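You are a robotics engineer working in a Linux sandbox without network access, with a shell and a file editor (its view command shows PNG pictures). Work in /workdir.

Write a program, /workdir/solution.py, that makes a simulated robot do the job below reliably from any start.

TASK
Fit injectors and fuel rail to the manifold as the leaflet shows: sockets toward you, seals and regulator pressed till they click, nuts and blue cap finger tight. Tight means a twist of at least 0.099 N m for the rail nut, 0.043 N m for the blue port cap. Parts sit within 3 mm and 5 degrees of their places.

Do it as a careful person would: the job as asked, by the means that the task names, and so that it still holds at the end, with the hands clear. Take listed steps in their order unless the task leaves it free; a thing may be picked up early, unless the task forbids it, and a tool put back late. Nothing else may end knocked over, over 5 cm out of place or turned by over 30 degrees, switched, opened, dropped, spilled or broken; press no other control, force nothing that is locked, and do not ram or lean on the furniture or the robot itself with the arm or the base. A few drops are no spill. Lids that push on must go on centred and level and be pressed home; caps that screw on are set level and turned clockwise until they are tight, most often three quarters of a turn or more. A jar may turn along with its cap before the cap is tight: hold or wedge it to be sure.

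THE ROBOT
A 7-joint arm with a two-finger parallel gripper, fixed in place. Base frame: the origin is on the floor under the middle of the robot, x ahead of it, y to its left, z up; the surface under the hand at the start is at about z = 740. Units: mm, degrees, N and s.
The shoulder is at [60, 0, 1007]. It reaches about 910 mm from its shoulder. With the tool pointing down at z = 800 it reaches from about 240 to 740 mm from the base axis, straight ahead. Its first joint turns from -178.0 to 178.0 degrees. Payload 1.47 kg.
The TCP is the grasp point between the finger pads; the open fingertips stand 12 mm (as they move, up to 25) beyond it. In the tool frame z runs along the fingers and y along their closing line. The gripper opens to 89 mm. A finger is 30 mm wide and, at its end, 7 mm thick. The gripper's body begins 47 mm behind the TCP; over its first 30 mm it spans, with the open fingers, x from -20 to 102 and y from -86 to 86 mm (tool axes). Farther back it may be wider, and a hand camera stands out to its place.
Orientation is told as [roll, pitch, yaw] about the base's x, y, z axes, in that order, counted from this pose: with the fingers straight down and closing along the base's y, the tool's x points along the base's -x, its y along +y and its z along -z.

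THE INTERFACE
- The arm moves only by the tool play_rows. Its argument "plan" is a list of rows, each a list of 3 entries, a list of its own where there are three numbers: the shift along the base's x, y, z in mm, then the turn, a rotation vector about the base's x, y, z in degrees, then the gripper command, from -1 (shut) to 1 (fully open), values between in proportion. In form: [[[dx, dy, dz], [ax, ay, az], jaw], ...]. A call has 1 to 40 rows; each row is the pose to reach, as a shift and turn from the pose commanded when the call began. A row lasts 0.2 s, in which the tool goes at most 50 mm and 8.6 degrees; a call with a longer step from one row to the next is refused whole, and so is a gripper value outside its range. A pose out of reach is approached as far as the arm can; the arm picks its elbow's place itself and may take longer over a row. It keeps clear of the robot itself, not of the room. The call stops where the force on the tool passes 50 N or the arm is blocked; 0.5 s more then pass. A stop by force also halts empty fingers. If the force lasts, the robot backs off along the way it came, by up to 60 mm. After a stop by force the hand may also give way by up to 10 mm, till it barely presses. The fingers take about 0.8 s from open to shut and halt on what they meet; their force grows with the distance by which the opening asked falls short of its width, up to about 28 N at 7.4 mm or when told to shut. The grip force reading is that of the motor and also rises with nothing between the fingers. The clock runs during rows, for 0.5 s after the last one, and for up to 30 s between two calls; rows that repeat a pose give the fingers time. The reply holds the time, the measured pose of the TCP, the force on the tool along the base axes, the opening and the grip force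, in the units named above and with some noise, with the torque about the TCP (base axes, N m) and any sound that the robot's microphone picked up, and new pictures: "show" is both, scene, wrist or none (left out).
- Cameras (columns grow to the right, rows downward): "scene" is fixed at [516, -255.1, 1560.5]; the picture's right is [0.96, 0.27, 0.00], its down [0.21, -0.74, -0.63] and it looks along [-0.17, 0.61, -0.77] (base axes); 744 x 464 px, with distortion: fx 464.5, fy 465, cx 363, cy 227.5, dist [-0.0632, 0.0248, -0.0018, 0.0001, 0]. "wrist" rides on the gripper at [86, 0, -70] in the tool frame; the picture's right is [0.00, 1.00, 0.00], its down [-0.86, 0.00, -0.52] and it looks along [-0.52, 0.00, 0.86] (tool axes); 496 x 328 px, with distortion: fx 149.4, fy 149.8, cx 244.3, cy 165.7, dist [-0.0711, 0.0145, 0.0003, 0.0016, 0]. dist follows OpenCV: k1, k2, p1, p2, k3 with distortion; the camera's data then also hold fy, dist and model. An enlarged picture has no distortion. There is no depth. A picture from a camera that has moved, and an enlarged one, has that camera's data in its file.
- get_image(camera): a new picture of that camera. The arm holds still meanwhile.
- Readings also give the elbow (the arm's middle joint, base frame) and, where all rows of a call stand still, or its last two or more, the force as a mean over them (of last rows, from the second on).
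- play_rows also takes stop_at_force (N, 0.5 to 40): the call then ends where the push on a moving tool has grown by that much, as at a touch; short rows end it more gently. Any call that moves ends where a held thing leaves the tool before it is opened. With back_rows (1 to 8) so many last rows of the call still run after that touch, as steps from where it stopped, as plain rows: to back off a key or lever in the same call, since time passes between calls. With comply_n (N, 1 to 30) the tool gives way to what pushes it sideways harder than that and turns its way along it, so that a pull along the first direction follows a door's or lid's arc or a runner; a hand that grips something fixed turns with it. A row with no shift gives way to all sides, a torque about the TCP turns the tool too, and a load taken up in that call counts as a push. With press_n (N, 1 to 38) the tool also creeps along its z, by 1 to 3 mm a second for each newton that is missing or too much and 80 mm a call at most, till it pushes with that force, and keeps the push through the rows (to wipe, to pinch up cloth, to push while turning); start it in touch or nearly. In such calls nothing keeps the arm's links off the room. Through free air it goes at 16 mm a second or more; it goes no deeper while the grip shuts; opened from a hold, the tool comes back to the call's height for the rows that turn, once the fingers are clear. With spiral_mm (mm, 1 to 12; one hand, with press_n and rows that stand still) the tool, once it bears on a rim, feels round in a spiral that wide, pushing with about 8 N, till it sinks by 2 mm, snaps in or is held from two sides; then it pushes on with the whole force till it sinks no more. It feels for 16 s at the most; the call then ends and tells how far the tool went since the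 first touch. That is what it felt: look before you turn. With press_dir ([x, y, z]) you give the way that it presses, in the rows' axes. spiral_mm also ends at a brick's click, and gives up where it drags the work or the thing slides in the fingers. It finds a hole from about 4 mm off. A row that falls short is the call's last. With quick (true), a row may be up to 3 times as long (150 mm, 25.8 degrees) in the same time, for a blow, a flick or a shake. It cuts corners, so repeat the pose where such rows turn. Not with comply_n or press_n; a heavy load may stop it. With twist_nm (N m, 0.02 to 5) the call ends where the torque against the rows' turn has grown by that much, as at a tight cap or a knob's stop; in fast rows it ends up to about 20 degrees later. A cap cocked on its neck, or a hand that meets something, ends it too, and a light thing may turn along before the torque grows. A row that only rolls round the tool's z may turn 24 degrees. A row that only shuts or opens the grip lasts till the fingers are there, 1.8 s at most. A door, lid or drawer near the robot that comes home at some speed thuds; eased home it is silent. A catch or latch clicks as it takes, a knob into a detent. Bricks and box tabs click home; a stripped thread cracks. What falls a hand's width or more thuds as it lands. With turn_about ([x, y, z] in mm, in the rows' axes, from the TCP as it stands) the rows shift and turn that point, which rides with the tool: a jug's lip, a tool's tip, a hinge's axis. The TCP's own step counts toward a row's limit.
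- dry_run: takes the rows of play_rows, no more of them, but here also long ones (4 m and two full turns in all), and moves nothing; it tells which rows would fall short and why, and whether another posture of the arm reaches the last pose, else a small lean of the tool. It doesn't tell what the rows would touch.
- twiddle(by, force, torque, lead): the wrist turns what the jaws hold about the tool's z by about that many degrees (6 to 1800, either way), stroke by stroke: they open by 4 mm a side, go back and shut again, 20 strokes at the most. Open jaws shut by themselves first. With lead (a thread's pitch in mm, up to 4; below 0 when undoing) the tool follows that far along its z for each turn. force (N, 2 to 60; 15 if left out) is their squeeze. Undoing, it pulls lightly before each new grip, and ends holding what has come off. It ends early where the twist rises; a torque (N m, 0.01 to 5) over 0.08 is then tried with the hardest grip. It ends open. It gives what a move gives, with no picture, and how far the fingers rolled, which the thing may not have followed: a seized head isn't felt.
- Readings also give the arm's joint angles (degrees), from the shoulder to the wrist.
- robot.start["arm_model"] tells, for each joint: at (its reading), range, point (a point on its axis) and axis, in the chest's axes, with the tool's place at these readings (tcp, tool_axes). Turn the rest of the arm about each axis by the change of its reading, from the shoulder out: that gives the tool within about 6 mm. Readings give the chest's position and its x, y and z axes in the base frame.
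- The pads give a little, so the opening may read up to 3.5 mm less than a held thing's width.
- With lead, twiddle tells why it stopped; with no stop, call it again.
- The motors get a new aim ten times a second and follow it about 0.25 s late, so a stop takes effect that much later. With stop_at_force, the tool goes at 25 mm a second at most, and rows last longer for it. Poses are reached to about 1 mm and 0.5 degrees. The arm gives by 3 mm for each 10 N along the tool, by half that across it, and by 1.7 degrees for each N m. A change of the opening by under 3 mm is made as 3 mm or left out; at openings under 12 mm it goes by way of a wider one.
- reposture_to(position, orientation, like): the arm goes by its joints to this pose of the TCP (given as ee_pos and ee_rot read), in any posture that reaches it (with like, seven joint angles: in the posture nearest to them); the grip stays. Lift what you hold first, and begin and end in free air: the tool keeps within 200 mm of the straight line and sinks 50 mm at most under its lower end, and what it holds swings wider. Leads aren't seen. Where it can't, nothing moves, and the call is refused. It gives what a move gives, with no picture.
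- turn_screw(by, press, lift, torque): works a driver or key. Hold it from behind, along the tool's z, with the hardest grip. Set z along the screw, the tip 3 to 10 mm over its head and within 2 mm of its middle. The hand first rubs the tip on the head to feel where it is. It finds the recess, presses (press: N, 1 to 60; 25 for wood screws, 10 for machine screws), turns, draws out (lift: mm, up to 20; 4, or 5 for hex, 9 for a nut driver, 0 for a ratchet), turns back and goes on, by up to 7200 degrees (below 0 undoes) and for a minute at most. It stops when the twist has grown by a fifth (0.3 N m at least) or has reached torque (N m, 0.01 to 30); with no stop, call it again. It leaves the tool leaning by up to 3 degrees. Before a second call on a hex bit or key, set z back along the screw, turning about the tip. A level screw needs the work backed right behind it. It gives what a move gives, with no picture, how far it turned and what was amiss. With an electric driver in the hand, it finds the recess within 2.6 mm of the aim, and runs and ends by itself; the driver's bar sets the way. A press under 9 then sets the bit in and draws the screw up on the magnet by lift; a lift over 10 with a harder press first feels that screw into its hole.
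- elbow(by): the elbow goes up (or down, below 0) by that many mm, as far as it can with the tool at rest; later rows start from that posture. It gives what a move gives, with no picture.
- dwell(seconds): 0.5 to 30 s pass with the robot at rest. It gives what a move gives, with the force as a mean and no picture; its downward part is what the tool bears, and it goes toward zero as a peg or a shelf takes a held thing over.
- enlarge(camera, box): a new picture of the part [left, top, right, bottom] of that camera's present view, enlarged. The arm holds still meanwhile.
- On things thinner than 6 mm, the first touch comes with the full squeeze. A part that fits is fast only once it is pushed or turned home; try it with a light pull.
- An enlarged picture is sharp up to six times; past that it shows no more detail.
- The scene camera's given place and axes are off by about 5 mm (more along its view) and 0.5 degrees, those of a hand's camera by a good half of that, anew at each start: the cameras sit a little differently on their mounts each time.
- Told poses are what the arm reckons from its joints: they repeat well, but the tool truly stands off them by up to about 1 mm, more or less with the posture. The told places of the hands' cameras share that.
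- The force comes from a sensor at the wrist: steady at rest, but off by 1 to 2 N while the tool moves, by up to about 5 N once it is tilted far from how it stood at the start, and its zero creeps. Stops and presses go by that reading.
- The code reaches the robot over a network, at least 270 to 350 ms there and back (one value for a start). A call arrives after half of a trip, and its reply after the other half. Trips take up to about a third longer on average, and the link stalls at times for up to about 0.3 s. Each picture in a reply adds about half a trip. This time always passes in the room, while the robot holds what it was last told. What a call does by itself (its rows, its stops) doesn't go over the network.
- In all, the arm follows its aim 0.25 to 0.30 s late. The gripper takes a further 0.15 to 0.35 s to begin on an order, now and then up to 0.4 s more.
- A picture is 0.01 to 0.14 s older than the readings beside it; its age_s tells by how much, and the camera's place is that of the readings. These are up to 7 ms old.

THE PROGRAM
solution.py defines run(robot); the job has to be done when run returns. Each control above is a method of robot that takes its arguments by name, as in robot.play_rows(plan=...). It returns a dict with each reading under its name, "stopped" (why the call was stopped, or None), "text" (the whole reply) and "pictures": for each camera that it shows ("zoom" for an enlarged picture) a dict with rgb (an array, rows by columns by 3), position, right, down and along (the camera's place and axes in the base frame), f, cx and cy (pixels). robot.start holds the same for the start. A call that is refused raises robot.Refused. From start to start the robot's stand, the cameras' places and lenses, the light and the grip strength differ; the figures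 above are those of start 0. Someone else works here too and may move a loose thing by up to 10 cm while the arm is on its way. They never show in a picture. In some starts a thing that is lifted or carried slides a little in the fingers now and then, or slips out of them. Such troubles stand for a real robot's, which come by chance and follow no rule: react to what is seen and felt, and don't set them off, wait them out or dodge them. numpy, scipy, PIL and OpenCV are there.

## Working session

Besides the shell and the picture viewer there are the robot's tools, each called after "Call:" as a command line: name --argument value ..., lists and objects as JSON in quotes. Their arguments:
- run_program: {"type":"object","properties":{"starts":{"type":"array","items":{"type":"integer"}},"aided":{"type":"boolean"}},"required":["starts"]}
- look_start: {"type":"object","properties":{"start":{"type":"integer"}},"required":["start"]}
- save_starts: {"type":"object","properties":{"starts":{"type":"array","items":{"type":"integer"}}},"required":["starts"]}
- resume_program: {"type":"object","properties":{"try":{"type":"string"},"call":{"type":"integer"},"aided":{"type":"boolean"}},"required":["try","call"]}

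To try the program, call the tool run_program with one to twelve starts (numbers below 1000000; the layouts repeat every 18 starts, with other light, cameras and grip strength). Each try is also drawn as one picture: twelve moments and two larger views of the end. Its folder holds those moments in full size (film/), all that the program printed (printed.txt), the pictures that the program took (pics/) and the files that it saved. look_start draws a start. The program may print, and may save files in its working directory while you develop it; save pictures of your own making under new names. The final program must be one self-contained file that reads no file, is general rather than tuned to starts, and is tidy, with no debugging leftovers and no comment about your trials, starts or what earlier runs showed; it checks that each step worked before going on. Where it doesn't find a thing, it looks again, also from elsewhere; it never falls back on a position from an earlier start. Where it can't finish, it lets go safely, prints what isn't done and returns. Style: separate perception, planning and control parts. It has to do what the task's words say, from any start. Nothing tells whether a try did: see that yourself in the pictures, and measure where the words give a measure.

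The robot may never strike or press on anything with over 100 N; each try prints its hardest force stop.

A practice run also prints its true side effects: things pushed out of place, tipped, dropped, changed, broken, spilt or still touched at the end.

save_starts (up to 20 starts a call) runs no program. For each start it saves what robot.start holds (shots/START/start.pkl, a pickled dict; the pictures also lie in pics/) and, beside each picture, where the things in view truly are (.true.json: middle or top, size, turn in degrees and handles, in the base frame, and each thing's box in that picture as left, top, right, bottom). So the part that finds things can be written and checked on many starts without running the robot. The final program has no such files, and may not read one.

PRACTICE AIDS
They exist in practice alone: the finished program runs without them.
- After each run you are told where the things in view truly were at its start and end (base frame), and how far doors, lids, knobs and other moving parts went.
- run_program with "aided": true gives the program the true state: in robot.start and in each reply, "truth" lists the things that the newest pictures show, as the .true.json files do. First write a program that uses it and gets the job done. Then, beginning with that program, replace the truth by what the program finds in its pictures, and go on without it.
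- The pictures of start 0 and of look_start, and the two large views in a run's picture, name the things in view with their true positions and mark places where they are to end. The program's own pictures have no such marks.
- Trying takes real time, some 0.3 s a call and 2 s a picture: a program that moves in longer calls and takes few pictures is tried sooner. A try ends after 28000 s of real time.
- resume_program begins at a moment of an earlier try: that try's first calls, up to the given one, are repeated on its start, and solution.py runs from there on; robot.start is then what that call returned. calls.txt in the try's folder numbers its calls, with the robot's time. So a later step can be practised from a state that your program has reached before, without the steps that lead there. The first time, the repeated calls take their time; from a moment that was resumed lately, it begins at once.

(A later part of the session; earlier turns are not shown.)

```bash
cd /workdir && cat src/10_geometry.py src/20_kit.py
```

```text
"""Fits seals, injectors, spacers, fuel rail, nuts, regulator and port cap to the manifold.

The file has five parts: geometry, the kit's drawings, perception, planning and control.
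Lengths are in mm, angles in degrees, forces in N and torques in N m.
"""
import itertools
import re
from collections import Counter
from contextlib import suppress
from dataclasses import dataclass, field, replace
from functools import cache, cached_property

import cv2
import numpy as np
from scipy.optimize import least_squares
from scipy.spatial.transform import Rotation


# ======================================================================================
# Geometry
# ======================================================================================

UP = np.array([0.0, 0.0, 1.0])


def turn(rotation_vector):
    return Rotation.from_rotvec(np.asarray(rotation_vector, float), degrees=True).as_matrix()


def turn_between(start, end):
    """The rotation vector that takes one orientation to another."""
    return Rotation.from_matrix(end @ start.T).as_rotvec(degrees=True)


def wrapped(angle, period=360.0):
    return (angle + period / 2) % period - period / 2


def unit(vectors):
    return vectors / (np.linalg.norm(vectors, axis=-1, keepdims=True) + 1e-12)


def bearing(vector):
    return float(np.degrees(np.arctan2(vector[1], vector[0])))


class Pose:
    """A place and an orientation. `a @ b` chains poses, `a @ points` carries points along."""

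    def __init__(self, place=(0, 0, 0), axes=None):
        self.place = np.array(place, float)
        self.axes = np.eye(3) if axes is None else np.array(axes, float)

    @staticmethod
    def of(x=0.0, y=0.0, z=0.0, rx=0.0, ry=0.0, rz=0.0):
        return Pose((x, y, z), turn((rx, ry, rz)))

    def __matmul__(self, other):
        if isinstance(other, Pose):
            return Pose(self @ other.place, self.axes @ other.axes)
        return np.asarray(other, float) @ self.axes.T + self.place

    def inverse(self):
        return Pose(-self.place @ self.axes, self.axes.T)

    def shifted(self, shift):
        return Pose(self.place + shift, self.axes)

    def raised(self, height):
        return self.shifted(height * UP)

    def at_height(self, height):
        return self.raised(height - self.place[2])

    def near(self, other):
        return np.linalg.norm(self.place - other.place) < 6 and np.linalg.norm(turn_between(self.axes, other.axes)) < 25

    @property
    def heading(self):
        return bearing(self.axes[:, 0])

    @property
    def lean(self):
        return float(np.degrees(np.arccos(np.clip(self.axes[2, 2], -1, 1))))


def circle(radius, height, count=48, centre=(0.0, 0.0)):
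    """Points on a level circle, and the tangents there."""
    angles = np.arange(count) * 2 * np.pi / count
    cos, sin = np.cos(angles), np.sin(angles)
    points = np.stack([centre[0] + radius * cos, centre[1] + radius * sin, np.full(count, height)], 1)
    return points, np.stack([-sin, cos, np.zeros(count)], 1)


def line(start, end, spacing=1.0):
    """Points on a straight line, and the tangents there."""
    start, end = np.array(start, float), np.array(end, float)
    count = max(1, int(round(np.linalg.norm(end - start) / spacing)))
    points = start + np.outer((np.arange(count) + 0.5) / count, end - start)
    return points, np.tile(unit(end - start), (count, 1))


def joined(curves):
    points, tangents = zip(*curves)
    return np.concatenate(points), np.concatenate(tangents)


class Lathe:
    """A solid of revolution about z, given by the (radius, height) corners of its section."""

    CELL = 0.1

    def __init__(self, *section, centre=(0.0, 0.0), plain=()):
        """`plain` lists the heights of corners that show as no edge from above."""
        self.section = np.array(section, float)
        self.centre = np.array([*centre, 0.0])
        self.plain = plain
        self.radius = self.section[:, 0].max()
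        self.foot, self.top = self.section[:, 1].min(), self.section[:, 1].max()
        cells = np.round((self.section - [0, self.foot]) / self.CELL).astype(np.int32) + [0, 1]
        filled = np.zeros((cells[:, 1].max() + 2, cells[:, 0].max() + 2), np.uint8)
        cv2.fillPoly(filled, [cells], 1)
        self.filled = cv2.erode(filled, np.ones((3, 3), np.uint8)).astype(bool)

    def contains(self, points):
        points = points - self.centre
        column = np.round(np.hypot(points[..., 0], points[..., 1]) / self.CELL).astype(int)
        row = np.round((points[..., 2] - self.foot) / self.CELL).astype(int) + 1
        rows, columns = self.filled.shape
        return self.filled[np.clip(row, 0, rows - 1), np.minimum(column, columns - 1)]

    def curves(self, eye):
        """The corners' circles and the flanks' outlines as they appear from `eye`."""
        eye = eye - self.centre
        curves = [circle(r, z, int(np.clip(6 * r, 24, 64)), self.centre)
                  for r, z in self.section if r > 0 and (z not in self.plain or eye[2] < z)]
        distance, toward = np.hypot(eye[0], eye[1]), np.arctan2(eye[1], eye[0])
        for (r0, z0), (r1, z1) in zip(self.section, self.section[1:]):
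            if z1 - z0 < 1.5 or r0 == 0:
                continue
            reach = r0 - (r1 - r0) / (z1 - z0) * (z0 - eye[2])
            if abs(reach) < 0.95 * distance:
                for angle in toward + np.array([-1, 1]) * np.arccos(reach / distance):
                    out = np.array([np.cos(angle), np.sin(angle), 0.0])
                    curves.append(line(self.centre + r0 * out + z0 * UP, self.centre + r1 * out + z1 * UP))
        return curves


class Prism:
    """A convex polygon drawn out along z; `pose` sets it in its part."""

    def __init__(self, corners, foot, top, pose=None):
        self.corners, self.foot, self.top = np.array(corners, float), foot, top
        self.pose = pose or Pose()
        sides = unit(np.roll(self.corners, -1, 0) - self.corners)
        self.normals = np.stack([sides[:, 1], -sides[:, 0]], 1)
        self.offsets = (self.normals * self.corners).sum(1)

    @staticmethod
    def box(x, y, z, pose=None):
        return Prism([(x[0], y[0]), (x[1], y[0]), (x[1], y[1]), (x[0], y[1])], *z, pose)

    @staticmethod
    def hexagon(across_flats, foot, top, pose=None):
        angles = np.radians(30 + 60 * np.arange(6))
        return Prism(np.stack([np.cos(angles), np.sin(angles)], 1) * across_flats / np.sqrt(3), foot, top, pose)

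    def contains(self, points):
        points = self.pose.inverse() @ points
        inside = (points[..., :2] @ self.normals.T < self.offsets - 0.1).all(-1)
        return inside & (points[..., 2] > self.foot + 0.1) & (points[..., 2] < self.top - 0.1)

    def rim(self, height):
        return [line((*a, height), (*b, height)) for a, b in zip(self.corners, np.roll(self.corners, -1, 0))]

    def curves(self, eye):
        uprights = [line((*corner, self.foot), (*corner, self.top)) for corner in self.corners]
        curves = self.rim(self.foot) + self.rim(self.top) + uprights
        return [(self.pose @ points, tangents @ self.pose.axes.T) for points, tangents in curves]


class Shape:
    """A part's solids with further edges on them; `screens` hide edges and show none of their own."""

    SIGHT_STEPS = np.concatenate([np.arange(0.4, 6, 0.4), np.arange(6, 70, 1.5)])

    def __init__(self, *solids, edges=(), screens=()):
        self.solids, self.edges, self.screens = list(solids), list(edges), list(screens)

    def outline(self, eye, blocked=None):
        """The edge points that can be seen from `eye`, and the tangents there."""
        points, tangents = joined(self.edges + [c for solid in self.solids for c in solid.curves(eye)])
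        sight = points[:, None] + self.SIGHT_STEPS[:, None] * unit(eye - points)[:, None]
        hidden = np.zeros(len(points), bool) if blocked is None else blocked(sight).any(1)
        for solid in self.solids + self.screens:
            hidden |= solid.contains(sight).any(1)
        return points[~hidden], tangents[~hidden]


class Posed:
    """A shape set at a pose in another frame, and squeezed along that frame's y to a share of its width."""

    def __init__(self, shape, pose, share=1.0):
        self.shape, self.pose, self.scale = shape, pose, np.array([1.0, share, 1.0])

    def outline(self, eye, blocked=None):
        hides = None if blocked is None else lambda sight: blocked(self.pose @ sight * self.scale)
        points, tangents = self.shape.outline(self.pose.inverse() @ (eye / self.scale), hides)
        return self.pose @ points * self.scale, tangents @ self.pose.axes.T * self.scale


@dataclass
class Block:
    """A box that something takes up. With a radius it is grown sideways, so that a point becomes a post."""
    x: tuple
    y: tuple
    z: tuple
    radius: float = 0.0
    pose: Pose = field(default_factory=Pose)

    @staticmethod
    def post(radius, foot, top, x=0.0, y=0.0):
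        return Block((x, x), (y, y), (foot, top), radius)

    @staticmethod
    def pipe(radius, start, end):
        """A post that lies level."""
        span = np.subtract(end, start)
        return Block.post(radius, 0, np.linalg.norm(span)).carried(Pose.of(*start, rz=bearing(span)) @ Pose.of(ry=90))

    @cached_property
    def heights(self):
        """How low and how high it reaches."""
        spans, slopes = np.array([self.x, self.y, self.z], float), self.pose.axes[2]
        half = np.abs(slopes) @ np.ptp(spans, axis=1) / 2 + self.radius * np.hypot(*slopes[:2])
        return (self.pose @ spans.mean(1))[2] + np.array([-half, half])

    def carried(self, pose):
        return replace(self, pose=pose @ self.pose)

    def distance(self, points):
        """How far the points are outside the block; below zero for those inside."""
        def combined(a, b):
            return np.hypot(np.maximum(a, 0), np.maximum(b, 0)) + np.minimum(np.maximum(a, b), 0)

        spans = np.array([self.x, self.y, self.z], float)
        beyond = np.abs(self.pose.inverse() @ points - spans.mean(1)) - np.ptp(spans, axis=1) / 2
        return combined(combined(beyond[..., 0], beyond[..., 1]) - self.radius, beyond[..., 2])

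    def covers(self, points, margin=0.0):
        """Which of the points lie straight over or under the block."""
        levels = np.linspace(*self.heights, 3 if self.pose.lean < 5 else 7)[1:-1]
        return np.any([self.distance(points * (1, 1, 0) + level * UP) < margin for level in levels], axis=0)

    def skin(self, spacing=6.0):
        """Points all over the block's surface."""
        core = np.array([self.x, self.y, self.z], float)
        spans = core + np.outer([1, 1, 0], [-self.radius, self.radius])
        steps = [np.linspace(low, high, int(np.ceil((high - low) / spacing)) + 1) for low, high in spans]
        points = np.stack(np.meshgrid(*steps), -1).reshape(-1, 3)
        points = points[(points[..., None] == spans).any((1, 2))]
        inner = np.clip(points, *core.T)
        reach = np.minimum(np.linalg.norm(points - inner, axis=1, keepdims=True), self.radius)
        return self.pose @ (inner + reach * unit(points - inner))


def gaps_between(blocks, points):
    """For each block, the least distance to any of the points."""
    return np.array([block.distance(points).min() for block in blocks])


def screen_of(blocks, margin=0.0):
    """A function that tells which points lie deeper than the margin in one of the blocks."""
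    def blocked(points):
        middle = points.reshape(-1, 3).mean(0)
        reach = np.linalg.norm(points - middle, axis=-1).max()
        inside = np.zeros(points.shape[:-1], bool)
        for block in blocks:
            if block.distance(middle) <= reach - margin:
                inside |= block.distance(points) < -margin
        return inside
    return blocked


# ======================================================================================
# Drawings of the kit and the hand
#
# The manifold's frame has its origin on the board, under the middle of the row of seats,
# with x along that row and y away from the robot. A part's origin is the middle of its foot.
# ======================================================================================

TABLE_HEIGHT = 740.0
BOARD_THICKNESS = 14.0
SEAT_XS, SEAT_TOP = (-126, -42, 42, 126), 61.6
STUD_XS, STUD_Y, STUD_TOP = (-84, 84), 26.0, 153.0
PORT_X, SOCKET_X, RAIL_HOME = -136.0, 136.0, 109.0

BOARD = Block((-290, 290), (-118, 127), (-BOARD_THICKNESS, 0))
TABLE = Block((-600, 600), (0, 800), (-200, -BOARD_THICKNESS), pose=Pose.of(53, -202, rz=16))
FOOTPRINT = Block((-150, 150), (-32, 98), (0, SEAT_TOP))
PLENUM_Y, PLENUM_TOP = 68, 60
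MANIFOLD = [
    Block((-150, 150), (-36, -27), (0, 52)),
    *[Block.pipe(radius, (-end, PLENUM_Y, 30), (end, PLENUM_Y, 30)) for radius, end in ((30, 150), (24, 159))],
    *[Block.pipe(19, (x, -27, 28), (x, 50, 28)) for x in SEAT_XS],
    *[Block.post(14.7, 30, SEAT_TOP, x) for x in SEAT_XS],
]
STUD_POSTS = [Block.post(radius, 0, top, x, STUD_Y) for x in STUD_XS for radius, top in ((11, 106), (4, STUD_TOP))]
HOLDERS = [
    Block((-279, -249), (-64, 116), (0, 18)), Block((240, 284), (53, 97), (0, 10)),
    *[Block.post(6.5, 0, 10, x, -90) for x in (-126, 126)], *[Block.post(3.5, 0, 10, 205, y) for y in (50, 100)],
    *[Block(x, y, (0, 8)) for x in ((-167, -156), (156, 167)) for y in ((-29, -6), (63, 87))],
    *[Block(x, y, (0, 8)) for x in ((-150, -126), (126, 150)) for y in ((-47, -37), (98, 106))],
]
LEAFLET = [Block((-120, 430), (0.45 * top - 18, 250), (0, top), pose=Pose.of(-260, 170, -14, rz=15.7))
           for top in range(40, 321, 40)]
GROUND = [TABLE, BOARD]
FIXTURES = [*GROUND, *MANIFOLD, *STUD_POSTS, *HOLDERS, *LEAFLET]
SPARE_SPOTS = [(x, y, -BOARD_THICKNESS) for x, y in ((-160, -175), (-240, -180), (-320, -190), (-360, -110))]


def threaded_pin(length, top=0.0, centre=(0.0, 0.0)):
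    section = (0, -length), (4, -length), (4, -2.6), (2.6, 0), (0, 0)
    return Lathe(*np.add(section, (0, top)), centre=centre, plain=(top - length,))


def port_solids(top=0.0, x=0.0):
    return [threaded_pin(10, top, (x, 0)), Prism.hexagon(12.3, top - 14, top - 10, Pose((x, 0, 0)))]


def socket_solid(top=0.0, x=0.0):
    section = (0, -10), (12.75, -10), (12.75, -0.5), (12.3, 0), (7.5, 0), (6.1, -1.3), (6.1, -8), (0, -8)
    return Lathe(*np.add(section, (0, top)), centre=(x, 0), plain=(top - 8,))


def ear_solid(x):
    arc = circle(11, 0, 10, (0, STUD_Y))[0][:6, :2]
    return Prism(np.array([(-13.2, 9), (13.2, 9), *arc]) + (x, 0), 27, 32)


def rail_shape():
    lengthwise = Pose(axes=[[0, 0, 1], [1, 0, 0], [0, 1, 0]])
    section = [(-10, 14), (10, 14), (10, 29.7), (8.2, 31.5), (-8.2, 31.5), (-10, 29.7)]
    return Shape(Prism(section, -154, 154, lengthwise), *map(ear_solid, STUD_XS), *port_solids(46, PORT_X),
                 socket_solid(41.3, SOCKET_X), edges=EAR_HOLES)


EAR_HOLES = [circle(4.5, 32, 32, (x, STUD_Y)) for x in STUD_XS]
RAIL_EARS = Shape(edges=EAR_HOLES + [edge for x in STUD_XS for edge in ear_solid(x).rim(32)[1:]])

# Landmarks that show where parts go; the origin of each is the middle of its top.
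SEAT = Shape(edges=[circle(radius, 0, 64) for radius in (14.65, 12.15)])
STUD = Shape(threaded_pin(11))
PORT = Shape(*port_solids())
SOCKET = Shape(socket_solid())
SEAT_ROW = Shape(edges=[circle(radius, SEAT_TOP, 32, (x, 0)) for x in SEAT_XS for radius in (14.65, 12.15)])


@dataclass
class Repose:
    """A way for a part to rest on a level surface."""
    pose: Pose                  # of the part, from the point on the surface under the middle of its face
    height: float               # of its face
    turns: range                # the headings at which it looks different
    rolls: bool = False         # whether it would roll off the manifold like this


@dataclass(eq=False)
class Part:
    name: str
    shape: Shape
    bulk: list                  # blocks that it takes up
    tint: str                   # the colour of its face
    face: Block                 # what it shows from above, at the block's top
    width: float                # between the fingers
    grip_height: float          # of the fingertips above its foot
    waists: list                # the heights, and its widths there, at which it can be gripped from the side
    sway: float                 # how far it may lean and still fall back on its foot
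    tumbles: list               # the leans, and rolls about its axis, at which it rests other than upright
    hole: float = 0.0           # the radius of the hole in its face
    grip_turns: tuple = ()      # the tool's headings against its own at which it can be gripped; any, if none
    keyed: bool = False         # whether it has to face one way in its place
    flips: bool = False         # whether it is the same either way up
    soft: bool = False
    grain: float = 1.0          # how finely to look for its face
    contrast: float = 0.9       # how much its face stands out, from 0 to 1

    @property
    def top(self):
        return max(block.z[1] for block in self.bulk)

    @property
    def face_height(self):
        return self.face.z[1]

    @cached_property
    def skin(self):
        return np.concatenate([block.skin() for block in self.bulk])

    @property
    def turns(self):
        """The headings at which it looks different on its foot."""
        return range(0, 360 if self.keyed else 60 if self.grip_turns else 1, 10)

    def repose(self, lean, roll=0):
        if lean == 0:
            return Repose(Pose(), self.face_height, self.turns)
        pose = Pose.of(ry=lean) @ Pose.of(z=-np.mean(self.face.z), rz=roll)
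        pose = pose.raised(-min(block.carried(pose).heights[0] for block in self.bulk))
        turns = self.turns if lean == 180 else range(0, 180 if self.flips and lean == 90 else 360, 10)
        height = (pose @ (np.mean(self.face.z) * UP))[2] + self.width / 4
        return Repose(pose, height, turns, rolls=lean == 90 and not self.keyed)

    @cached_property
    def standing(self):
        return [self.repose(lean) for lean, _ in [(0, 0), *self.tumbles] if lean % 180 == 0]

    @cached_property
    def fallen(self):
        return [self.repose(lean, roll) for lean, roll in self.tumbles if lean % 180]

    @cached_property
    def propped(self):
        """Ways in which it may lean on something else."""
        return [] if self.keyed else [self.repose(lean) for lean in (30, 60, 120, 150) if lean < 90 or not self.flips]


SEAL = Part(
    "seal", Shape(Lathe((7.1, 0), (10, 0), (11, 1), (11, 11), (10.1, 12), (8.6, 12), (7.1, 10.5), plain=(0,))),
    [Block.post(11, 0, 12)], "black", Block.post(11, 0, 12),
    width=22, grip_height=5.3, waists=[(6, 22)], sway=40, tumbles=[(90, 0), (180, 0)], hole=7, soft=True)
INJECTOR = Part(
    "injector",
    Shape(Lathe((0, 0), (5, 0), (6.5, 2), (6.5, 15.999), (10, 16), (10, 29.5), (10.5, 29.501), (10.5, 46.8), (8, 50),
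                (6, 50.001), (6, 60.5), (7.2, 61.5), (7.2, 63), (6, 64), (6, 68), (0, 68), plain=(2, 15.999)),
          Prism.box((-7.5, 7.5), (0, 22), (-4.1, 4.1), Pose.of(0, -21.2, 45.4, rx=-28))),
    [Block.post(6.5, 0, 68), Block.post(10.5, 16, 50),
     Block((-7.5, 7.5), (0, 22), (-4.1, 4.1), pose=Pose.of(0, -21.2, 45.4, rx=-28))],
    "yellow", Block.post(10.5, 33, 45), width=21, grip_height=35.5, waists=[(62, 14), (24, 20), (7, 13)], sway=0,
    tumbles=[(90, 8), (90, 172), (90, -90), (66, 90)], grip_turns=(90,), keyed=True, contrast=0.4)
SPACER = Part(
    "spacer", Shape(Lathe((4.4, 0), (9, 0), (9, 29.4), (8.5, 30), (5.6, 30), (4.4, 28.7))),
    [Block.post(9, 0, 30)], "cream", Block.post(9, 0, 30),
    width=18, grip_height=14, waists=[(22, 18), (8, 18)], sway=15, tumbles=[(90, 0)], hole=5, flips=True)
RAIL = Part(
    "rail", rail_shape(),
    [Block((-154, 154), (-10, 10), (14, 32)), Block((-180, -154), (-6, 6), (17, 29)),
     Block.post(4, 32, 46, PORT_X), Block.post(13, 32, 41, SOCKET_X),
     *[Block.post(10, 0, 14, x) for x in SEAT_XS], *[Block((x - 12, x + 12), (10, 37), (27, 32)) for x in STUD_XS]],
    "red", Block((-154, 154), (-10, 10), (14, 31.5)),
    width=20, grip_height=11.3, waists=[(23, 20)], sway=0, tumbles=[], grip_turns=(0, 180), keyed=True, grain=2.5)
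NUT_BODY = Prism.hexagon(12.95, 0.8, 10)
NUT = Part(
    "nut", Shape(Lathe((0, 0), (7.87, 0), (7.87, 0.8), (0, 0.8), plain=(0,)), screens=[NUT_BODY],
                 edges=[circle(4.1, 11, 40), circle(4.1, 0, 40), *Prism.hexagon(11.4, 10, 11).rim(11),
                        *NUT_BODY.rim(10), *NUT_BODY.rim(1.7)]),
    [Block.post(7.2, 0, 11)], "steel", Block.post(6.2, 0, 11), width=13, grip_height=3.5, waists=[(5.5, 14)], sway=30,
    tumbles=[(90, 0), (180, 0)], hole=4.2, grip_turns=(30, 90, 150, -30, -90, -150))
REGULATOR = Part(
    "regulator", Shape(Lathe((0, 0), (5, 0), (6, 1), (6, 7.999), (15, 8), (17, 10.5), (17, 19.5), (18.9, 20),
                             (18.9, 22.1), (17, 22.7), (17, 34), (13, 38), (2.5, 38.001), (2.5, 48), (0, 48))),
    [Block.post(6, 0, 8), Block.post(18, 10, 35), Block.post(13, 35, 38), Block.post(2.5, 38, 48)],
    "gold", Block.post(18, 14, 32),
    width=35, grip_height=22, waists=[(24, 35)], sway=0, tumbles=[(38, 0), (90, 0), (137, 0)])
CAP = Part(
    "blue cap", Shape(Lathe((0, 9), (4, 9), (4, 0), (7.4, 0), (7.4, 15), (0, 15), plain=(9,))),
    [Block.post(8, 0, 15)], "blue", Block.post(8, 2, 13),
    width=16, grip_height=5.2, waists=[(7.5, 16)], sway=30, tumbles=[(90, 0), (180, 0)])


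@dataclass
class Snap:
    """A push fit: the fingertips, this far open, press on the part at this height above its foot."""
    opening: float
    height: float


@dataclass
class Thread:
    pitch: float
    torque: float


@dataclass(eq=False)
class Slot:
    name: str
    part: Part
    home: tuple                 # where the part's foot ends, in the manifold's frame
    landmark: Shape
    marks: list                 # where the landmarks are, in the manifold's frame
    entry: float                # how far above home the foot is when the part starts to go on
    rest: float = 0.0           # how far above home it comes to rest before it is pressed or screwed
    fastening: Snap | Thread | None = None


# The leaflet's steps, in its order.
SLOTS = [
    *[Slot(f"seal {n}", SEAL, (x, 0, 58), SEAT, [(x, 0, SEAT_TOP)], 4, 1, Snap(0, 12))
      for n, x in enumerate(SEAT_XS, 1)],
    *[Slot(f"injector {n}", INJECTOR, (x, 0, 54), SEAL.shape, [(x, 0, 58)], 16) for n, x in enumerate(SEAT_XS, 1)],
    *[Slot(f"spacer {n}", SPACER, (x, STUD_Y, 106), STUD, [(x, STUD_Y, STUD_TOP)], 47)
      for n, x in enumerate(STUD_XS, 1)],
    Slot("rail", RAIL, (0, 0, RAIL_HOME), STUD, [(x, STUD_Y, STUD_TOP) for x in STUD_XS], 17),
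    *[Slot(f"nut {n}", NUT, (x, STUD_Y, 141), STUD, [(x, STUD_Y, STUD_TOP)], 12, 7.5, Thread(1.25, 0.15))
      for n, x in enumerate(STUD_XS, 1)],
    Slot("regulator", REGULATOR, (SOCKET_X, 0, 142), SOCKET, [(SOCKET_X, 0, RAIL_HOME + 41.3)], 9, 1, Snap(11, 38)),
    Slot("blue cap", CAP, (PORT_X, 0, 145.5), PORT, [(PORT_X, 0, RAIL_HOME + 46)], 10, 3, Thread(1.0, 0.065)),
]

# Where the hand camera is told to sit in the tool's frame, and the tool's axes when it points down.
CAMERA_PLACE = np.array([86.0, 0.0, -70.0])
TOOL_DOWN = np.diag([-1.0, 1.0, -1.0])
FULL_OPENING, FINGER_ROOM, FINGER_HALF_WIDTH = 89.0, 12.0, 15.0
SHOULDER = np.array([60.0, 0.0, 1007.0])
UPPER_ARM, FOREARM, FOREARM_CRANK = 298.0, 351.0, 13.0
WRIST_BEHIND, WRIST_ASIDE = 247.0, 76.0
HAND = [Block((-22, 22), (-52, 52), (-80, -47)), Block((-32, 32), (-52, 52), (-110, -80)),
        Block((22, 70), (-8, 8), (-135, -85)), Block((70, 105), (-17, 17), (-95, -50)),
        Block((-59, -32), (-16, 16), (-125, -79))]
WRIST = [Block.post(46, -200, -110), Block((-12, 12), (-64, -46), (-180, -150)), Block.post(115, -290, -200)]
LEAST_STRETCH, EASY_STRETCH, MOST_STRETCH = 150.0, 400.0, 628.0
LEAST_WRIST_BEND, EASY_WRIST_BEND = 5.0, 20.0
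MOST_WRIST_ANGLE, MOST_PITCH = 150.0, 60


def fingertip_reach(opening):
    """How far the fingertips stand beyond the TCP."""
    return float(np.interp(opening, [0, 13, 22, 35, 45, 60, 89], [24, 24.8, 25.2, 24.3, 23.2, 20.9, 11.7]))


def finger_blocks(opening):
    """What the fingers take up, in the tool's frame."""
    tip, half = fingertip_reach(opening), opening / 2
    sections = [(7.5, 0, 14), (14, 14, 40), (28, 40, 55), (41, 55, 65), (50, 65, 95)]
    return [Block((-FINGER_HALF_WIDTH, FINGER_HALF_WIDTH), y, (tip - far, tip - near))
            for thickness, near, far in sections for y in ((half, half + thickness), (-half - thickness, -half))]
```

```bash
cd /workdir && cat src/30_view.py src/35_find.py
```

```text
# ======================================================================================
# Perception
# ======================================================================================

class View:
    """A picture with its camera. `mount` corrects the camera's told pose, and `grey` is how it shows grey things."""

    DIRECTIONS = 16

    def __init__(self, picture, mount=None, grey=1.0):
        self.picture, self.rgb, self.grey = picture, picture["rgb"], grey
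        axes = np.array([picture["right"], picture["down"], picture["along"]], float).T
        self.told = Pose(picture["position"], Rotation.from_matrix(axes).as_matrix())
        self.camera = self.told @ (mount or Pose())
        self.focal = np.array([picture["f"], picture.get("fy", picture["f"])], float)
        self.centre = np.array([picture["cx"], picture["cy"]], float)
        self.distortion = picture.get("dist")
        self._slopes = self._edge_maps = None

    def reduced(self, factor):
        """The same view with its pixels merged, `factor` by `factor`."""
        if factor < 2:
            return self
        height, width = np.array(self.rgb.shape[:2]) // factor
        rgb = cv2.resize(self.rgb[:height * factor, :width * factor], (width, height), interpolation=cv2.INTER_AREA)
        (f, fy), (cx, cy) = self.focal / factor, (self.centre + 0.5) / factor - 0.5
        return View(dict(self.picture, rgb=rgb, f=f, fy=fy, cx=cx, cy=cy), self.told.inverse() @ self.camera, self.grey)

    def project(self, points):
        local = (np.asarray(points, float) - self.camera.place) @ self.camera.axes
        flat = local[..., :2] / np.maximum(local[..., 2:], 1e-3)
        if self.distortion is not None:
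            k1, k2, p1, p2, k3 = self.distortion
            x, y = flat[..., 0], flat[..., 1]
            r2 = np.minimum(x * x + y * y, 5.0)
            scale = 1 + r2 * (k1 + r2 * (k2 + r2 * k3))
            flat = np.stack([x * scale + 2 * p1 * x * y + p2 * (r2 + 2 * x * x),
                             y * scale + p1 * (r2 + 2 * y * y) + 2 * p2 * x * y], -1)
        return flat * self.focal + self.centre

    def shows(self, pixels, margin=2):
        height, width = self.rgb.shape[:2]
        return ((pixels >= margin) & (pixels < np.array([width, height]) - 1 - margin)).all(-1)

    def beyond_fingers(self, point):
        """Whether the point shows in the part of the hand camera's view that the fingers leave free."""
        _, down, along = self.camera.inverse() @ point
        return down < 0.06 * along

    def pixels_per_mm(self, point):
        return self.focal[0] / max((self.camera.inverse() @ point)[2], 1.0)

    @staticmethod
    def sample(image, pixels):
        flat = pixels.reshape(-1, pixels.shape[-2], 2).astype(np.float32)
        values = cv2.remap(image, flat[..., 0], flat[..., 1], cv2.INTER_LINEAR)
        return values.reshape(*pixels.shape[:-1], -1)

    def colours(self, points):
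        """The colours at these points; black outside the picture."""
        return self.sample(self.rgb, self.project(points)).astype(float) / self.grey

    @property
    def slopes(self):
        """The picture's gradients along its columns and rows, in units of its grain."""
        if self._slopes is None:
            smooth = cv2.GaussianBlur(np.sqrt(self.rgb.astype(np.float32) + 6), (0, 0), 0.9)
            slopes = [cv2.Sobel(smooth, cv2.CV_32F, *order, ksize=1) for order in ((1, 0), (0, 1))]
            grain = np.percentile(np.linalg.norm(slopes[0], axis=2), 40) + 0.02
            self._slopes = [slope / np.float32(grain) for slope in slopes]
        return self._slopes

    def edge_strength(self, pixels, normals):
        """How much more the colour changes across an edge with these normals than along it."""
        du, dv = (self.sample(slope, pixels) for slope in self.slopes)
        across = np.linalg.norm(du * normals[..., :1] + dv * normals[..., 1:], axis=-1)
        along = np.linalg.norm(dv * normals[..., :1] - du * normals[..., 1:], axis=-1)
        return across, along

    @property
    def edge_maps(self):
        """For each of some directions, a map from 0 to 1 of the edges with that normal."""
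        if self._edge_maps is None:
            du, dv = self.slopes
            uu, uv, vv = (du * du).sum(2), (du * dv).sum(2), (dv * dv).sum(2)
            maps = []
            for angle in np.arange(self.DIRECTIONS) * np.pi / self.DIRECTIONS:
                cos, sin = np.float32(np.cos(angle)), np.float32(np.sin(angle))
                across = np.maximum(uu * cos * cos + 2 * uv * cos * sin + vv * sin * sin, 0)
                excess = np.maximum(np.sqrt(across) - np.sqrt(np.maximum(uu + vv - across, 0)) - 0.5, 0)
                edges = excess / (excess + 4)
                edges[[0, -1]] = edges[:, [0, -1]] = 0
                maps.append(edges)
            self._edge_maps = np.array(maps)
        return self._edge_maps


@dataclass
class Sighting:
    """A shape's fitted pose, with the share of its edges that were found there."""
    pose: Pose
    view: View
    support: float = 0.0
    evidence: float = 0.0   # grows with the edges that were found and shrinks with those that were not


def projected_outline(view, shape, pose, blocked=None):
    """The shape's edge points that the view shows: in the shape's frame, as pixels, and their normals."""
    hides = None if blocked is None else lambda sight: blocked(pose @ sight)
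    points, tangents = shape.outline(pose.inverse() @ view.camera.place, hides)
    pixels = view.project(pose @ points)
    along = unit(view.project(pose @ (points + 0.05 * tangents)) - pixels)
    return points, pixels, np.stack([along[:, 1], -along[:, 0]], 1)


def slide_outline(view, shape, pose, shifts, blocked=None):
    """How well the shape's outline lies on the picture's edges at each of these shifts."""
    points, pixels, normals = projected_outline(view, shape, pose, blocked)
    shown = np.flatnonzero(view.shows(pixels))
    if len(shown) < 10:
        return np.zeros(len(shifts))
    shown = shown[::max(1, len(shown) // 250)]
    points, normals = pose @ points[shown], normals[shown]
    direction = np.round(np.arctan2(normals[:, 1], normals[:, 0]) / np.pi * View.DIRECTIONS)
    direction = direction.astype(int) % View.DIRECTIONS
    maps, scores = view.edge_maps, []
    for batch in np.array_split(shifts, len(shifts) // 2000 + 1):
        pixels = np.round(view.project(points + batch[:, None])).astype(int)
        columns = np.clip(pixels[..., 0], 0, maps.shape[2] - 1)
        rows = np.clip(pixels[..., 1], 0, maps.shape[1] - 1)
        scores.append(maps[direction, rows, columns].mean(1))
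    return np.concatenate(scores)


def search(view, shape, guesses, reach, blocked=None):
    """The best pose among the guesses, each slid by up to `reach` along its own axes."""
    best, best_score = guesses[0], -1.0
    for guess in guesses:
        step = 1.2 / view.pixels_per_mm(guess.place)
        steps = [np.linspace(-r, r, 2 * int(np.ceil(r / step)) + 1) for r in reach]
        shifts = np.stack(np.meshgrid(*steps), -1).reshape(-1, 3) @ guess.axes.T
        scores = slide_outline(view, shape, guess, shifts, blocked)
        if scores.max() > best_score:
            best, best_score = guess.shifted(shifts[scores.argmax()]), scores.max()
    return best


def nearest_edges(view, pixels, normals, reach):
    """Along each normal: the offset of the strongest edge within reach, and whether it is a clear one."""
    offsets = np.arange(-reach, reach + 0.01, 0.25)
    across, along = view.edge_strength(pixels + offsets[:, None, None] * normals, normals)
    peak, index = across.argmax(0), np.arange(len(pixels))
    strength = across[peak, index]
    clear = (peak > 0) & (peak < len(offsets) - 1) & (strength > 2.5) & (strength > 1.6 * along[peak, index])
    weights = np.maximum(across - 0.7 * strength, 0) * (np.abs(offsets[:, None] - offsets[peak]) < 1.6)
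    return (weights * offsets[:, None]).sum(0) / (weights.sum(0) + 1e-9), clear


def refine(views, shape, pose, freedom, blocked=None):
    """Fits the pose to the edges in the views. `freedom` tells how far each of x, y, z, rx, ry, rz may go."""
    freedom = np.array(freedom, float)
    free, start, values = freedom > 0, pose, np.zeros(6)

    def posed(free_values):
        values[free] = free_values
        return start @ Pose.of(*values)

    for reach in (3.0, 2.5, 2.0, 2.0):
        matches, shown, close = [], 0, 0
        for view in views:
            points, pixels, normals = projected_outline(view, shape, pose, blocked)
            inside = view.shows(pixels, 4)
            if inside.sum() < 25:
                return Sighting(pose, views[0])
            points, pixels, normals = points[inside], pixels[inside], normals[inside]
            offsets, clear = nearest_edges(view, pixels, normals, reach)
            matches.append((view, points[clear], (pixels + offsets[:, None] * normals)[clear], normals[clear]))
            shown += len(points)
            close += np.sum(clear & (np.abs(offsets) < 1.0))

        def misfit(free_values):
            moved = posed(free_values)
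            gaps = [((v.project(moved @ p) - edges) * n).sum(1) for v, p, edges, n in matches]
            return np.concatenate(gaps + [0.5 * free_values / freedom[free]])

        pose = posed(least_squares(misfit, values[free], loss="cauchy", f_scale=0.5, max_nfev=12).x)
    return Sighting(pose, views[0], close / shown, close - 0.4 * (shown - close))


def locate(view, shape, guesses, reach, freedom=(3, 3, 0, 0, 0, 0), blocked=None):
    return refine([view], shape, search(view, shape, guesses, reach, blocked), freedom, blocked)


# Colours as (log red/green, log green/blue), how far each of the two may stray,
# and the least and most brightness against the picture's median.
TINTS = {
    "wood": ((0.24, 0.36), (0.10, 0.13), (0.3, 9)),
    "grey": ((0.0, 0.03), (0.09, 0.12), (0.3, 9)),
    "steel": ((0.01, 0.04), (0.07, 0.08), (0.6, 9)),
    "cream": ((0.045, 0.12), (0.06, 0.06), (1.0, 9)),
    "black": ((0.06, 0.08), (0.13, 0.14), (0.05, 0.68)),
    "yellow": ((0.17, 1.25), (0.09, 0.28), (0.5, 9)),
    "gold": ((0.215, 0.85), (0.09, 0.17), (0.4, 9)),
    "red": ((1.03, -0.02), (0.3, 0.15), (0.3, 9)),
    "blue": ((-0.24, -0.47), (0.12, 0.13), (0.6, 9)),
}
LEAST_KIT_SCORE = 0.42
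LEAST_CONTRAST = 0.16
LEAST_SUPPORT = 0.33
SURE_SUPPORT = 0.6
SURE_EVIDENCE = 25.0
SEARCH_MARGIN = 150.0       # how far beyond the board's edge parts are looked for


def tint_match(view, points, name):
    """From 0 to 1: how well the picture's colours at the points match the tint, whatever the light."""
    middle, spread, (darkest, brightest) = TINTS[name]
    colours = view.colours(points).astype(np.float32)
    logs = np.log(colours + 8)
    stray = (logs[..., :2] - logs[..., 1:] - np.float32(middle)) / np.float32(spread)
    brightness = colours.max(-1) / np.median(view.rgb.max(-1))
    return np.exp(-0.5 * (stray ** 2).sum(-1)) * ((brightness > darkest) & (brightness < brightest))


def level_grid(xs, ys, height):
    return np.stack(np.meshgrid(xs, ys, [height]), -1)[:, :, 0]


def contrast_kernel(inside, outside):
    return (inside / inside.sum() - outside / outside.sum()).astype(np.float32)


def find_kit(view):
    """The manifold's rough pose, as a grey block on a wooden board; None if nothing fits that well."""
    cell, board_top = 6.0, TABLE_HEIGHT + BOARD_THICKNESS
    axis, window = np.arange(-960, 960, cell), np.arange(-60, 61) * cell
    maps = [(tint_match(view, level_grid(axis, axis, board_top + height), name) > 0.25).astype(np.float32)
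            for name, height in (("wood", 0), ("grey", 45))]
    best, best_score = None, LEAST_KIT_SCORE
    for heading in range(0, 360, 2):
        points = Pose.of(rz=-heading) @ level_grid(window, window, 0)
        board, manifold = BOARD.covers(points), FOOTPRINT.covers(points)
        bare, around = board & ~manifold, BOARD.covers(points, 30) & ~board
        kernels = contrast_kernel(bare, around), contrast_kernel(manifold, bare)
        scores = sum(cv2.filter2D(m, -1, k) for m, k in zip(maps, kernels)) / 2
        row, column = np.unravel_index(scores.argmax(), scores.shape)
        if scores[row, column] > best_score:
            best, best_score = Pose.of(axis[column], axis[row], board_top, rz=heading), scores[row, column]
    return best


def find_seat_row(view, rough):
    guesses = [rough @ Pose.of(z=z, rz=rz) for z in (0, -8, 8) for rz in np.arange(-4, 4.1, 1.0)]
    return locate(view, SEAT_ROW, guesses, (35, 35, 0), (3, 3, 5, 0, 0, 2))


def grey_of(view, manifold):
    """The colour in which the view shows the manifold's grey, at a brightness of 1."""
    patch = level_grid(range(-140, 141, 5), range(PLENUM_Y - 15, PLENUM_Y + 15, 5), PLENUM_TOP)
    colours = view.colours(manifold @ patch).reshape(-1, 3) + 1
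    return np.median(colours / colours[:, 1:2], axis=0)


def fit_mount(sightings):
    """From sightings of one landmark in several tool poses: the camera's true mount and the landmark's place."""
    first = sightings[0].pose.place
    pixels = [sighting.view.project(sighting.pose.place) for sighting in sightings]

    def misfit(values):
        place, gaps = first + values[6:], []
        for sighting, pixel in zip(sightings, pixels):
            view = sighting.view
            view.camera = view.told @ Pose.of(*values[:6])
            gaps.append((view.project(place) - pixel) / view.pixels_per_mm(place) / 0.15)
        return np.concatenate(gaps + [values[:6] / [2, 2, 2, 0.3, 0.3, 0.3]])

    values = least_squares(misfit, np.zeros(9), loss="soft_l1", f_scale=2).x
    return Pose.of(*values[:6]), first + values[6:]


def calibrate_mount(views, seat):
    """From views of one seat: the camera's true mount, the seat's place, and how many views bear these out."""
    mount, clear = Pose(), []
    for reach, heights in ((18, (0, -5, 5)), (2, (0,)), (1, (0,))):
        guesses = [seat.raised(height) for height in heights]
        sightings = [locate(view, SEAT, guesses, (reach, reach, 0), (3, 3, 5, 0, 0, 0)) for view in views]
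        clear = [sighting for sighting in sightings if sighting.support > 0.55]
        if len(clear) < 4:
            break
        mount, place = fit_mount(clear)
        seat = Pose(place, seat.axes)
        for view in views:
            view.camera = view.told @ mount
    return mount, seat.place, len(clear)


def face_kernel(part, heading):
    """Weights on a level grid that reward the part's tint on its face and nowhere round it."""
    size = int((part.face.x[1] + part.face.radius + 10) / part.grain)
    points = Pose.of(rz=-heading) @ level_grid(*[np.arange(-size, size + 1) * part.grain] * 2, 0)
    face = part.face.covers(points) & (np.linalg.norm(points[..., :2], axis=-1) >= part.hole)
    return contrast_kernel(face, part.face.covers(points, 9) & ~part.face.covers(points, 3))


def tinted_spots(view, part, middle, reach):
    """Poses within reach of the middle at which the part's face seems to show, and how much it stands out there."""
    axis = np.arange(-reach, reach, part.grain)
    match = tint_match(view, middle @ level_grid(axis, axis, part.face_height), part.tint)
    headings = range(0, 180, 2) if part is RAIL else [0]
    kernels = [face_kernel(part, heading) for heading in headings]
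    scores = np.array([cv2.filter2D(match, -1, kernel, borderType=cv2.BORDER_CONSTANT) for kernel in kernels])
    best = scores.max(0)
    peaks = (best > LEAST_CONTRAST) & (best == cv2.dilate(best, np.ones(kernels[0].shape, np.uint8)))
    return [(middle @ Pose.of(axis[column], axis[row], part.face_height, rz=headings[scores[:, row, column].argmax()]),
             float(best[row, column])) for row, column in np.argwhere(peaks)]


def spots_under(view, face, repose, manifold):
    """Poses on the ground, and on the manifold, over which a part in this repose would show where `face` does."""
    sight, levels = face.place - view.camera.place, np.arange(round(SEAT_TOP), -BOARD_THICKNESS - 1.0, -1)
    rises = manifold.place[2] + levels + repose.height - face.place[2]
    spots = face.place + np.outer(rises / sight[2], sight) - repose.height * UP
    bases = [GROUND] if repose.rolls else [GROUND, MANIFOLD]
    hits = [screen_of(blocks, -0.1)(manifold.inverse() @ spots) for blocks in bases]
    return [Pose(spots[hit.argmax()], face.axes) for hit in hits if hit.any()]


def in_plain_view(view, shape, pose, blocked):
    """Whether the picture holds nearly all of the shape, with little in front of it."""
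    whole = projected_outline(view, shape, pose)[1]
    return view.shows(projected_outline(view, shape, pose, blocked)[1]).sum() > 0.7 * len(whole)


def identify(view, part, reposes, face, manifold, blocked, reach=6.0):
    """Sightings of the part whose face shows near `face`, one for each of the reposes, the likeliest first."""
    coarse = view.reduced(int(view.pixels_per_mm(face.place) / 1.2))
    sightings, slide = [], reach * part.grain * (1 - UP)
    for repose in reposes:
        shape = Posed(part.shape, repose.pose)
        turns = [half + angle for half in (0, 180) for angle in (-1.5, 0, 1.5)] if part is RAIL else repose.turns
        freedom = (3, 3, 0, 0, 0, 10 * (len(turns) > 1))
        for spot in spots_under(view, face, repose, manifold):
            if in_plain_view(view, shape, spot, blocked):
                guesses = [spot @ Pose.of(rz=angle) for angle in turns]
                sighting = max((locate(coarse, shape, guesses[first:first + 6], slide, freedom, blocked)
                                for first in range(0, len(guesses), 6)), key=lambda sighting: sighting.evidence)
                if coarse is not view:
                    sighting = locate(view, shape, [sighting.pose], (1, 1, 0), freedom, blocked)
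                sightings.append(replace(sighting, pose=sighting.pose @ repose.pose))
    return sorted(sightings, key=lambda sighting: -sighting.evidence * (1 + (sighting.pose.lean < 1)))


def find_on_slot(view, slot, pose, blocked):
    """Sightings of the slot's part near this pose: as deep in as it rests, and only just entered."""
    part = slot.part
    turns = [0] if part is RAIL else part.turns
    return [locate(view, part.shape, [pose.raised(height) @ Pose.of(rz=angle) for angle in turns], (6, 6, 0),
                   (3, 3, 0, 0, 0, 10 * bool(part.grip_turns)), blocked) for height in (0, slot.entry - slot.rest)]


def measure(views, part, roughs, blocked, may_lean):
    """The part's pose from two views, starting from rough sightings in the first; None if it is not borne out."""
    fits = []
    for rough in (sighting.pose for sighting in roughs):
        sight = views[0].camera.place - rough @ (part.top / 2 * UP)
        rises = np.outer(np.arange(-8, 16, 0.5), sight / sight[2])
        propped = rough.shifted(rises[slide_outline(views[1], part.shape, rough, rises, blocked).argmax()])
        tilt = 3 * (1 < rough.lean < 179 or (may_lean and part.top > 20))
        freedom = (3, 3, 2, tilt, tilt, 5 * bool(part.grip_turns))
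        fits += [refine(views, part.shape, pose, freedom, blocked) for pose in (rough, propped)]
    best = max(fits, key=lambda sighting: sighting.evidence, default=None)
    return best if best and best.support > LEAST_SUPPORT else None


def recognise(views, part, face, manifold, blocked):
    """From two views, the pose of a loose part whose face is thought to be near `face`; None if it is not there."""
    roughs, best = [], None
    for reposes in (part.standing, part.fallen, part.propped):
        roughs += identify(views[0], part, reposes, face, manifold, blocked, 10.0)[:3]
        best = measure(views, part, roughs, blocked, may_lean=False)
        if best and best.support > SURE_SUPPORT:
            break
    return best


def find_loose(view, middle, part, reposes, manifold, blocked):
    """Sightings of the parts of this kind round the middle; the evidence for each counts its tint in."""
    sightings = []
    for face, contrast in tinted_spots(view, part, middle, 230):
        searched = view.beyond_fingers(face.place) and BOARD.carried(manifold).covers(face.place, SEARCH_MARGIN)
        found = searched and identify(view, part, reposes, face, manifold, blocked)
        if found and found[0].support > LEAST_SUPPORT:
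            weight = min(contrast / part.contrast, 1) ** 2
            sightings.append(replace(found[0], evidence=weight * found[0].evidence))
    return sightings


def novelty(pairs, points):
    """From 0.25 to 1: how much the points' colours differ between the views of a pair, both taken from one spot."""
    changes = [np.abs(np.log((view.colours(points) + 8) / (earlier.colours(points) + 8))).mean()
               for view, earlier in pairs if view.shows(view.project(points)).all()]
    return np.clip(max(changes, default=1.0) / 0.4, 0.25, 1.0)


def fit_load(view, tool, part, held, opening):
    """Fits a part, last known at the pose `held` in the tool's frame, to the view of it between the fingers.

    One view tells little of the distance, so a slide across the fingers is believed only where it fits far better.
    """
    pads = Pose((fingertip_reach(opening) - 5) * UP)
    fingers = screen_of([block.carried(tool) for block in finger_blocks(opening + 1)])
    tilt = 4 * (part.top > 20)
    guesses = [tool @ pads @ Pose.of(ry=angle) for angle in range(-2 * tilt, 2 * tilt + 1, 2)]
    if part is RAIL:
        shape = Posed(RAIL_EARS, pads.inverse() @ held)
        best = locate(view, shape, guesses, (5, 1, 0), (2, 0.5, 0, 0, tilt, 0), fingers)
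    else:
        shares = {1.0, min(opening / part.width, 1.0)} if part.soft else {1.0}
        shapes = [Posed(part.shape, pads.inverse() @ held, share) for share in shares]
        fits = [(locate(view, shape, guesses, (0, 1, 6), (0, 0.5, 2, 0, tilt, 0), fingers), shape) for shape in shapes]
        best, shape = max(fits, key=lambda fit: fit[0].support)
        across = refine([view], shape, best.pose, (2, 0.5, 2, 0, tilt, 0), fingers)
        if across.support > best.support + 0.12:
            best = across
    return replace(best, pose=tool.inverse() @ best.pose @ shape.pose)


def locate_load(view, tool, part, held, opening):
    """The part's pose between the fingers: near the one last known, or else where it may have slid down to."""
    fits = [fit_load(view, tool, part, held, opening)]
    if fits[0].support < LEAST_SUPPORT + 0.07:
        slack = fingertip_reach(opening) - (held @ part.skin)[:, 2].min()
        fits += [fit_load(view, tool, part, held.raised(slide), opening) for slide in range(10, int(slack), 10)]
    return max(fits, key=lambda sighting: sighting.evidence)
```

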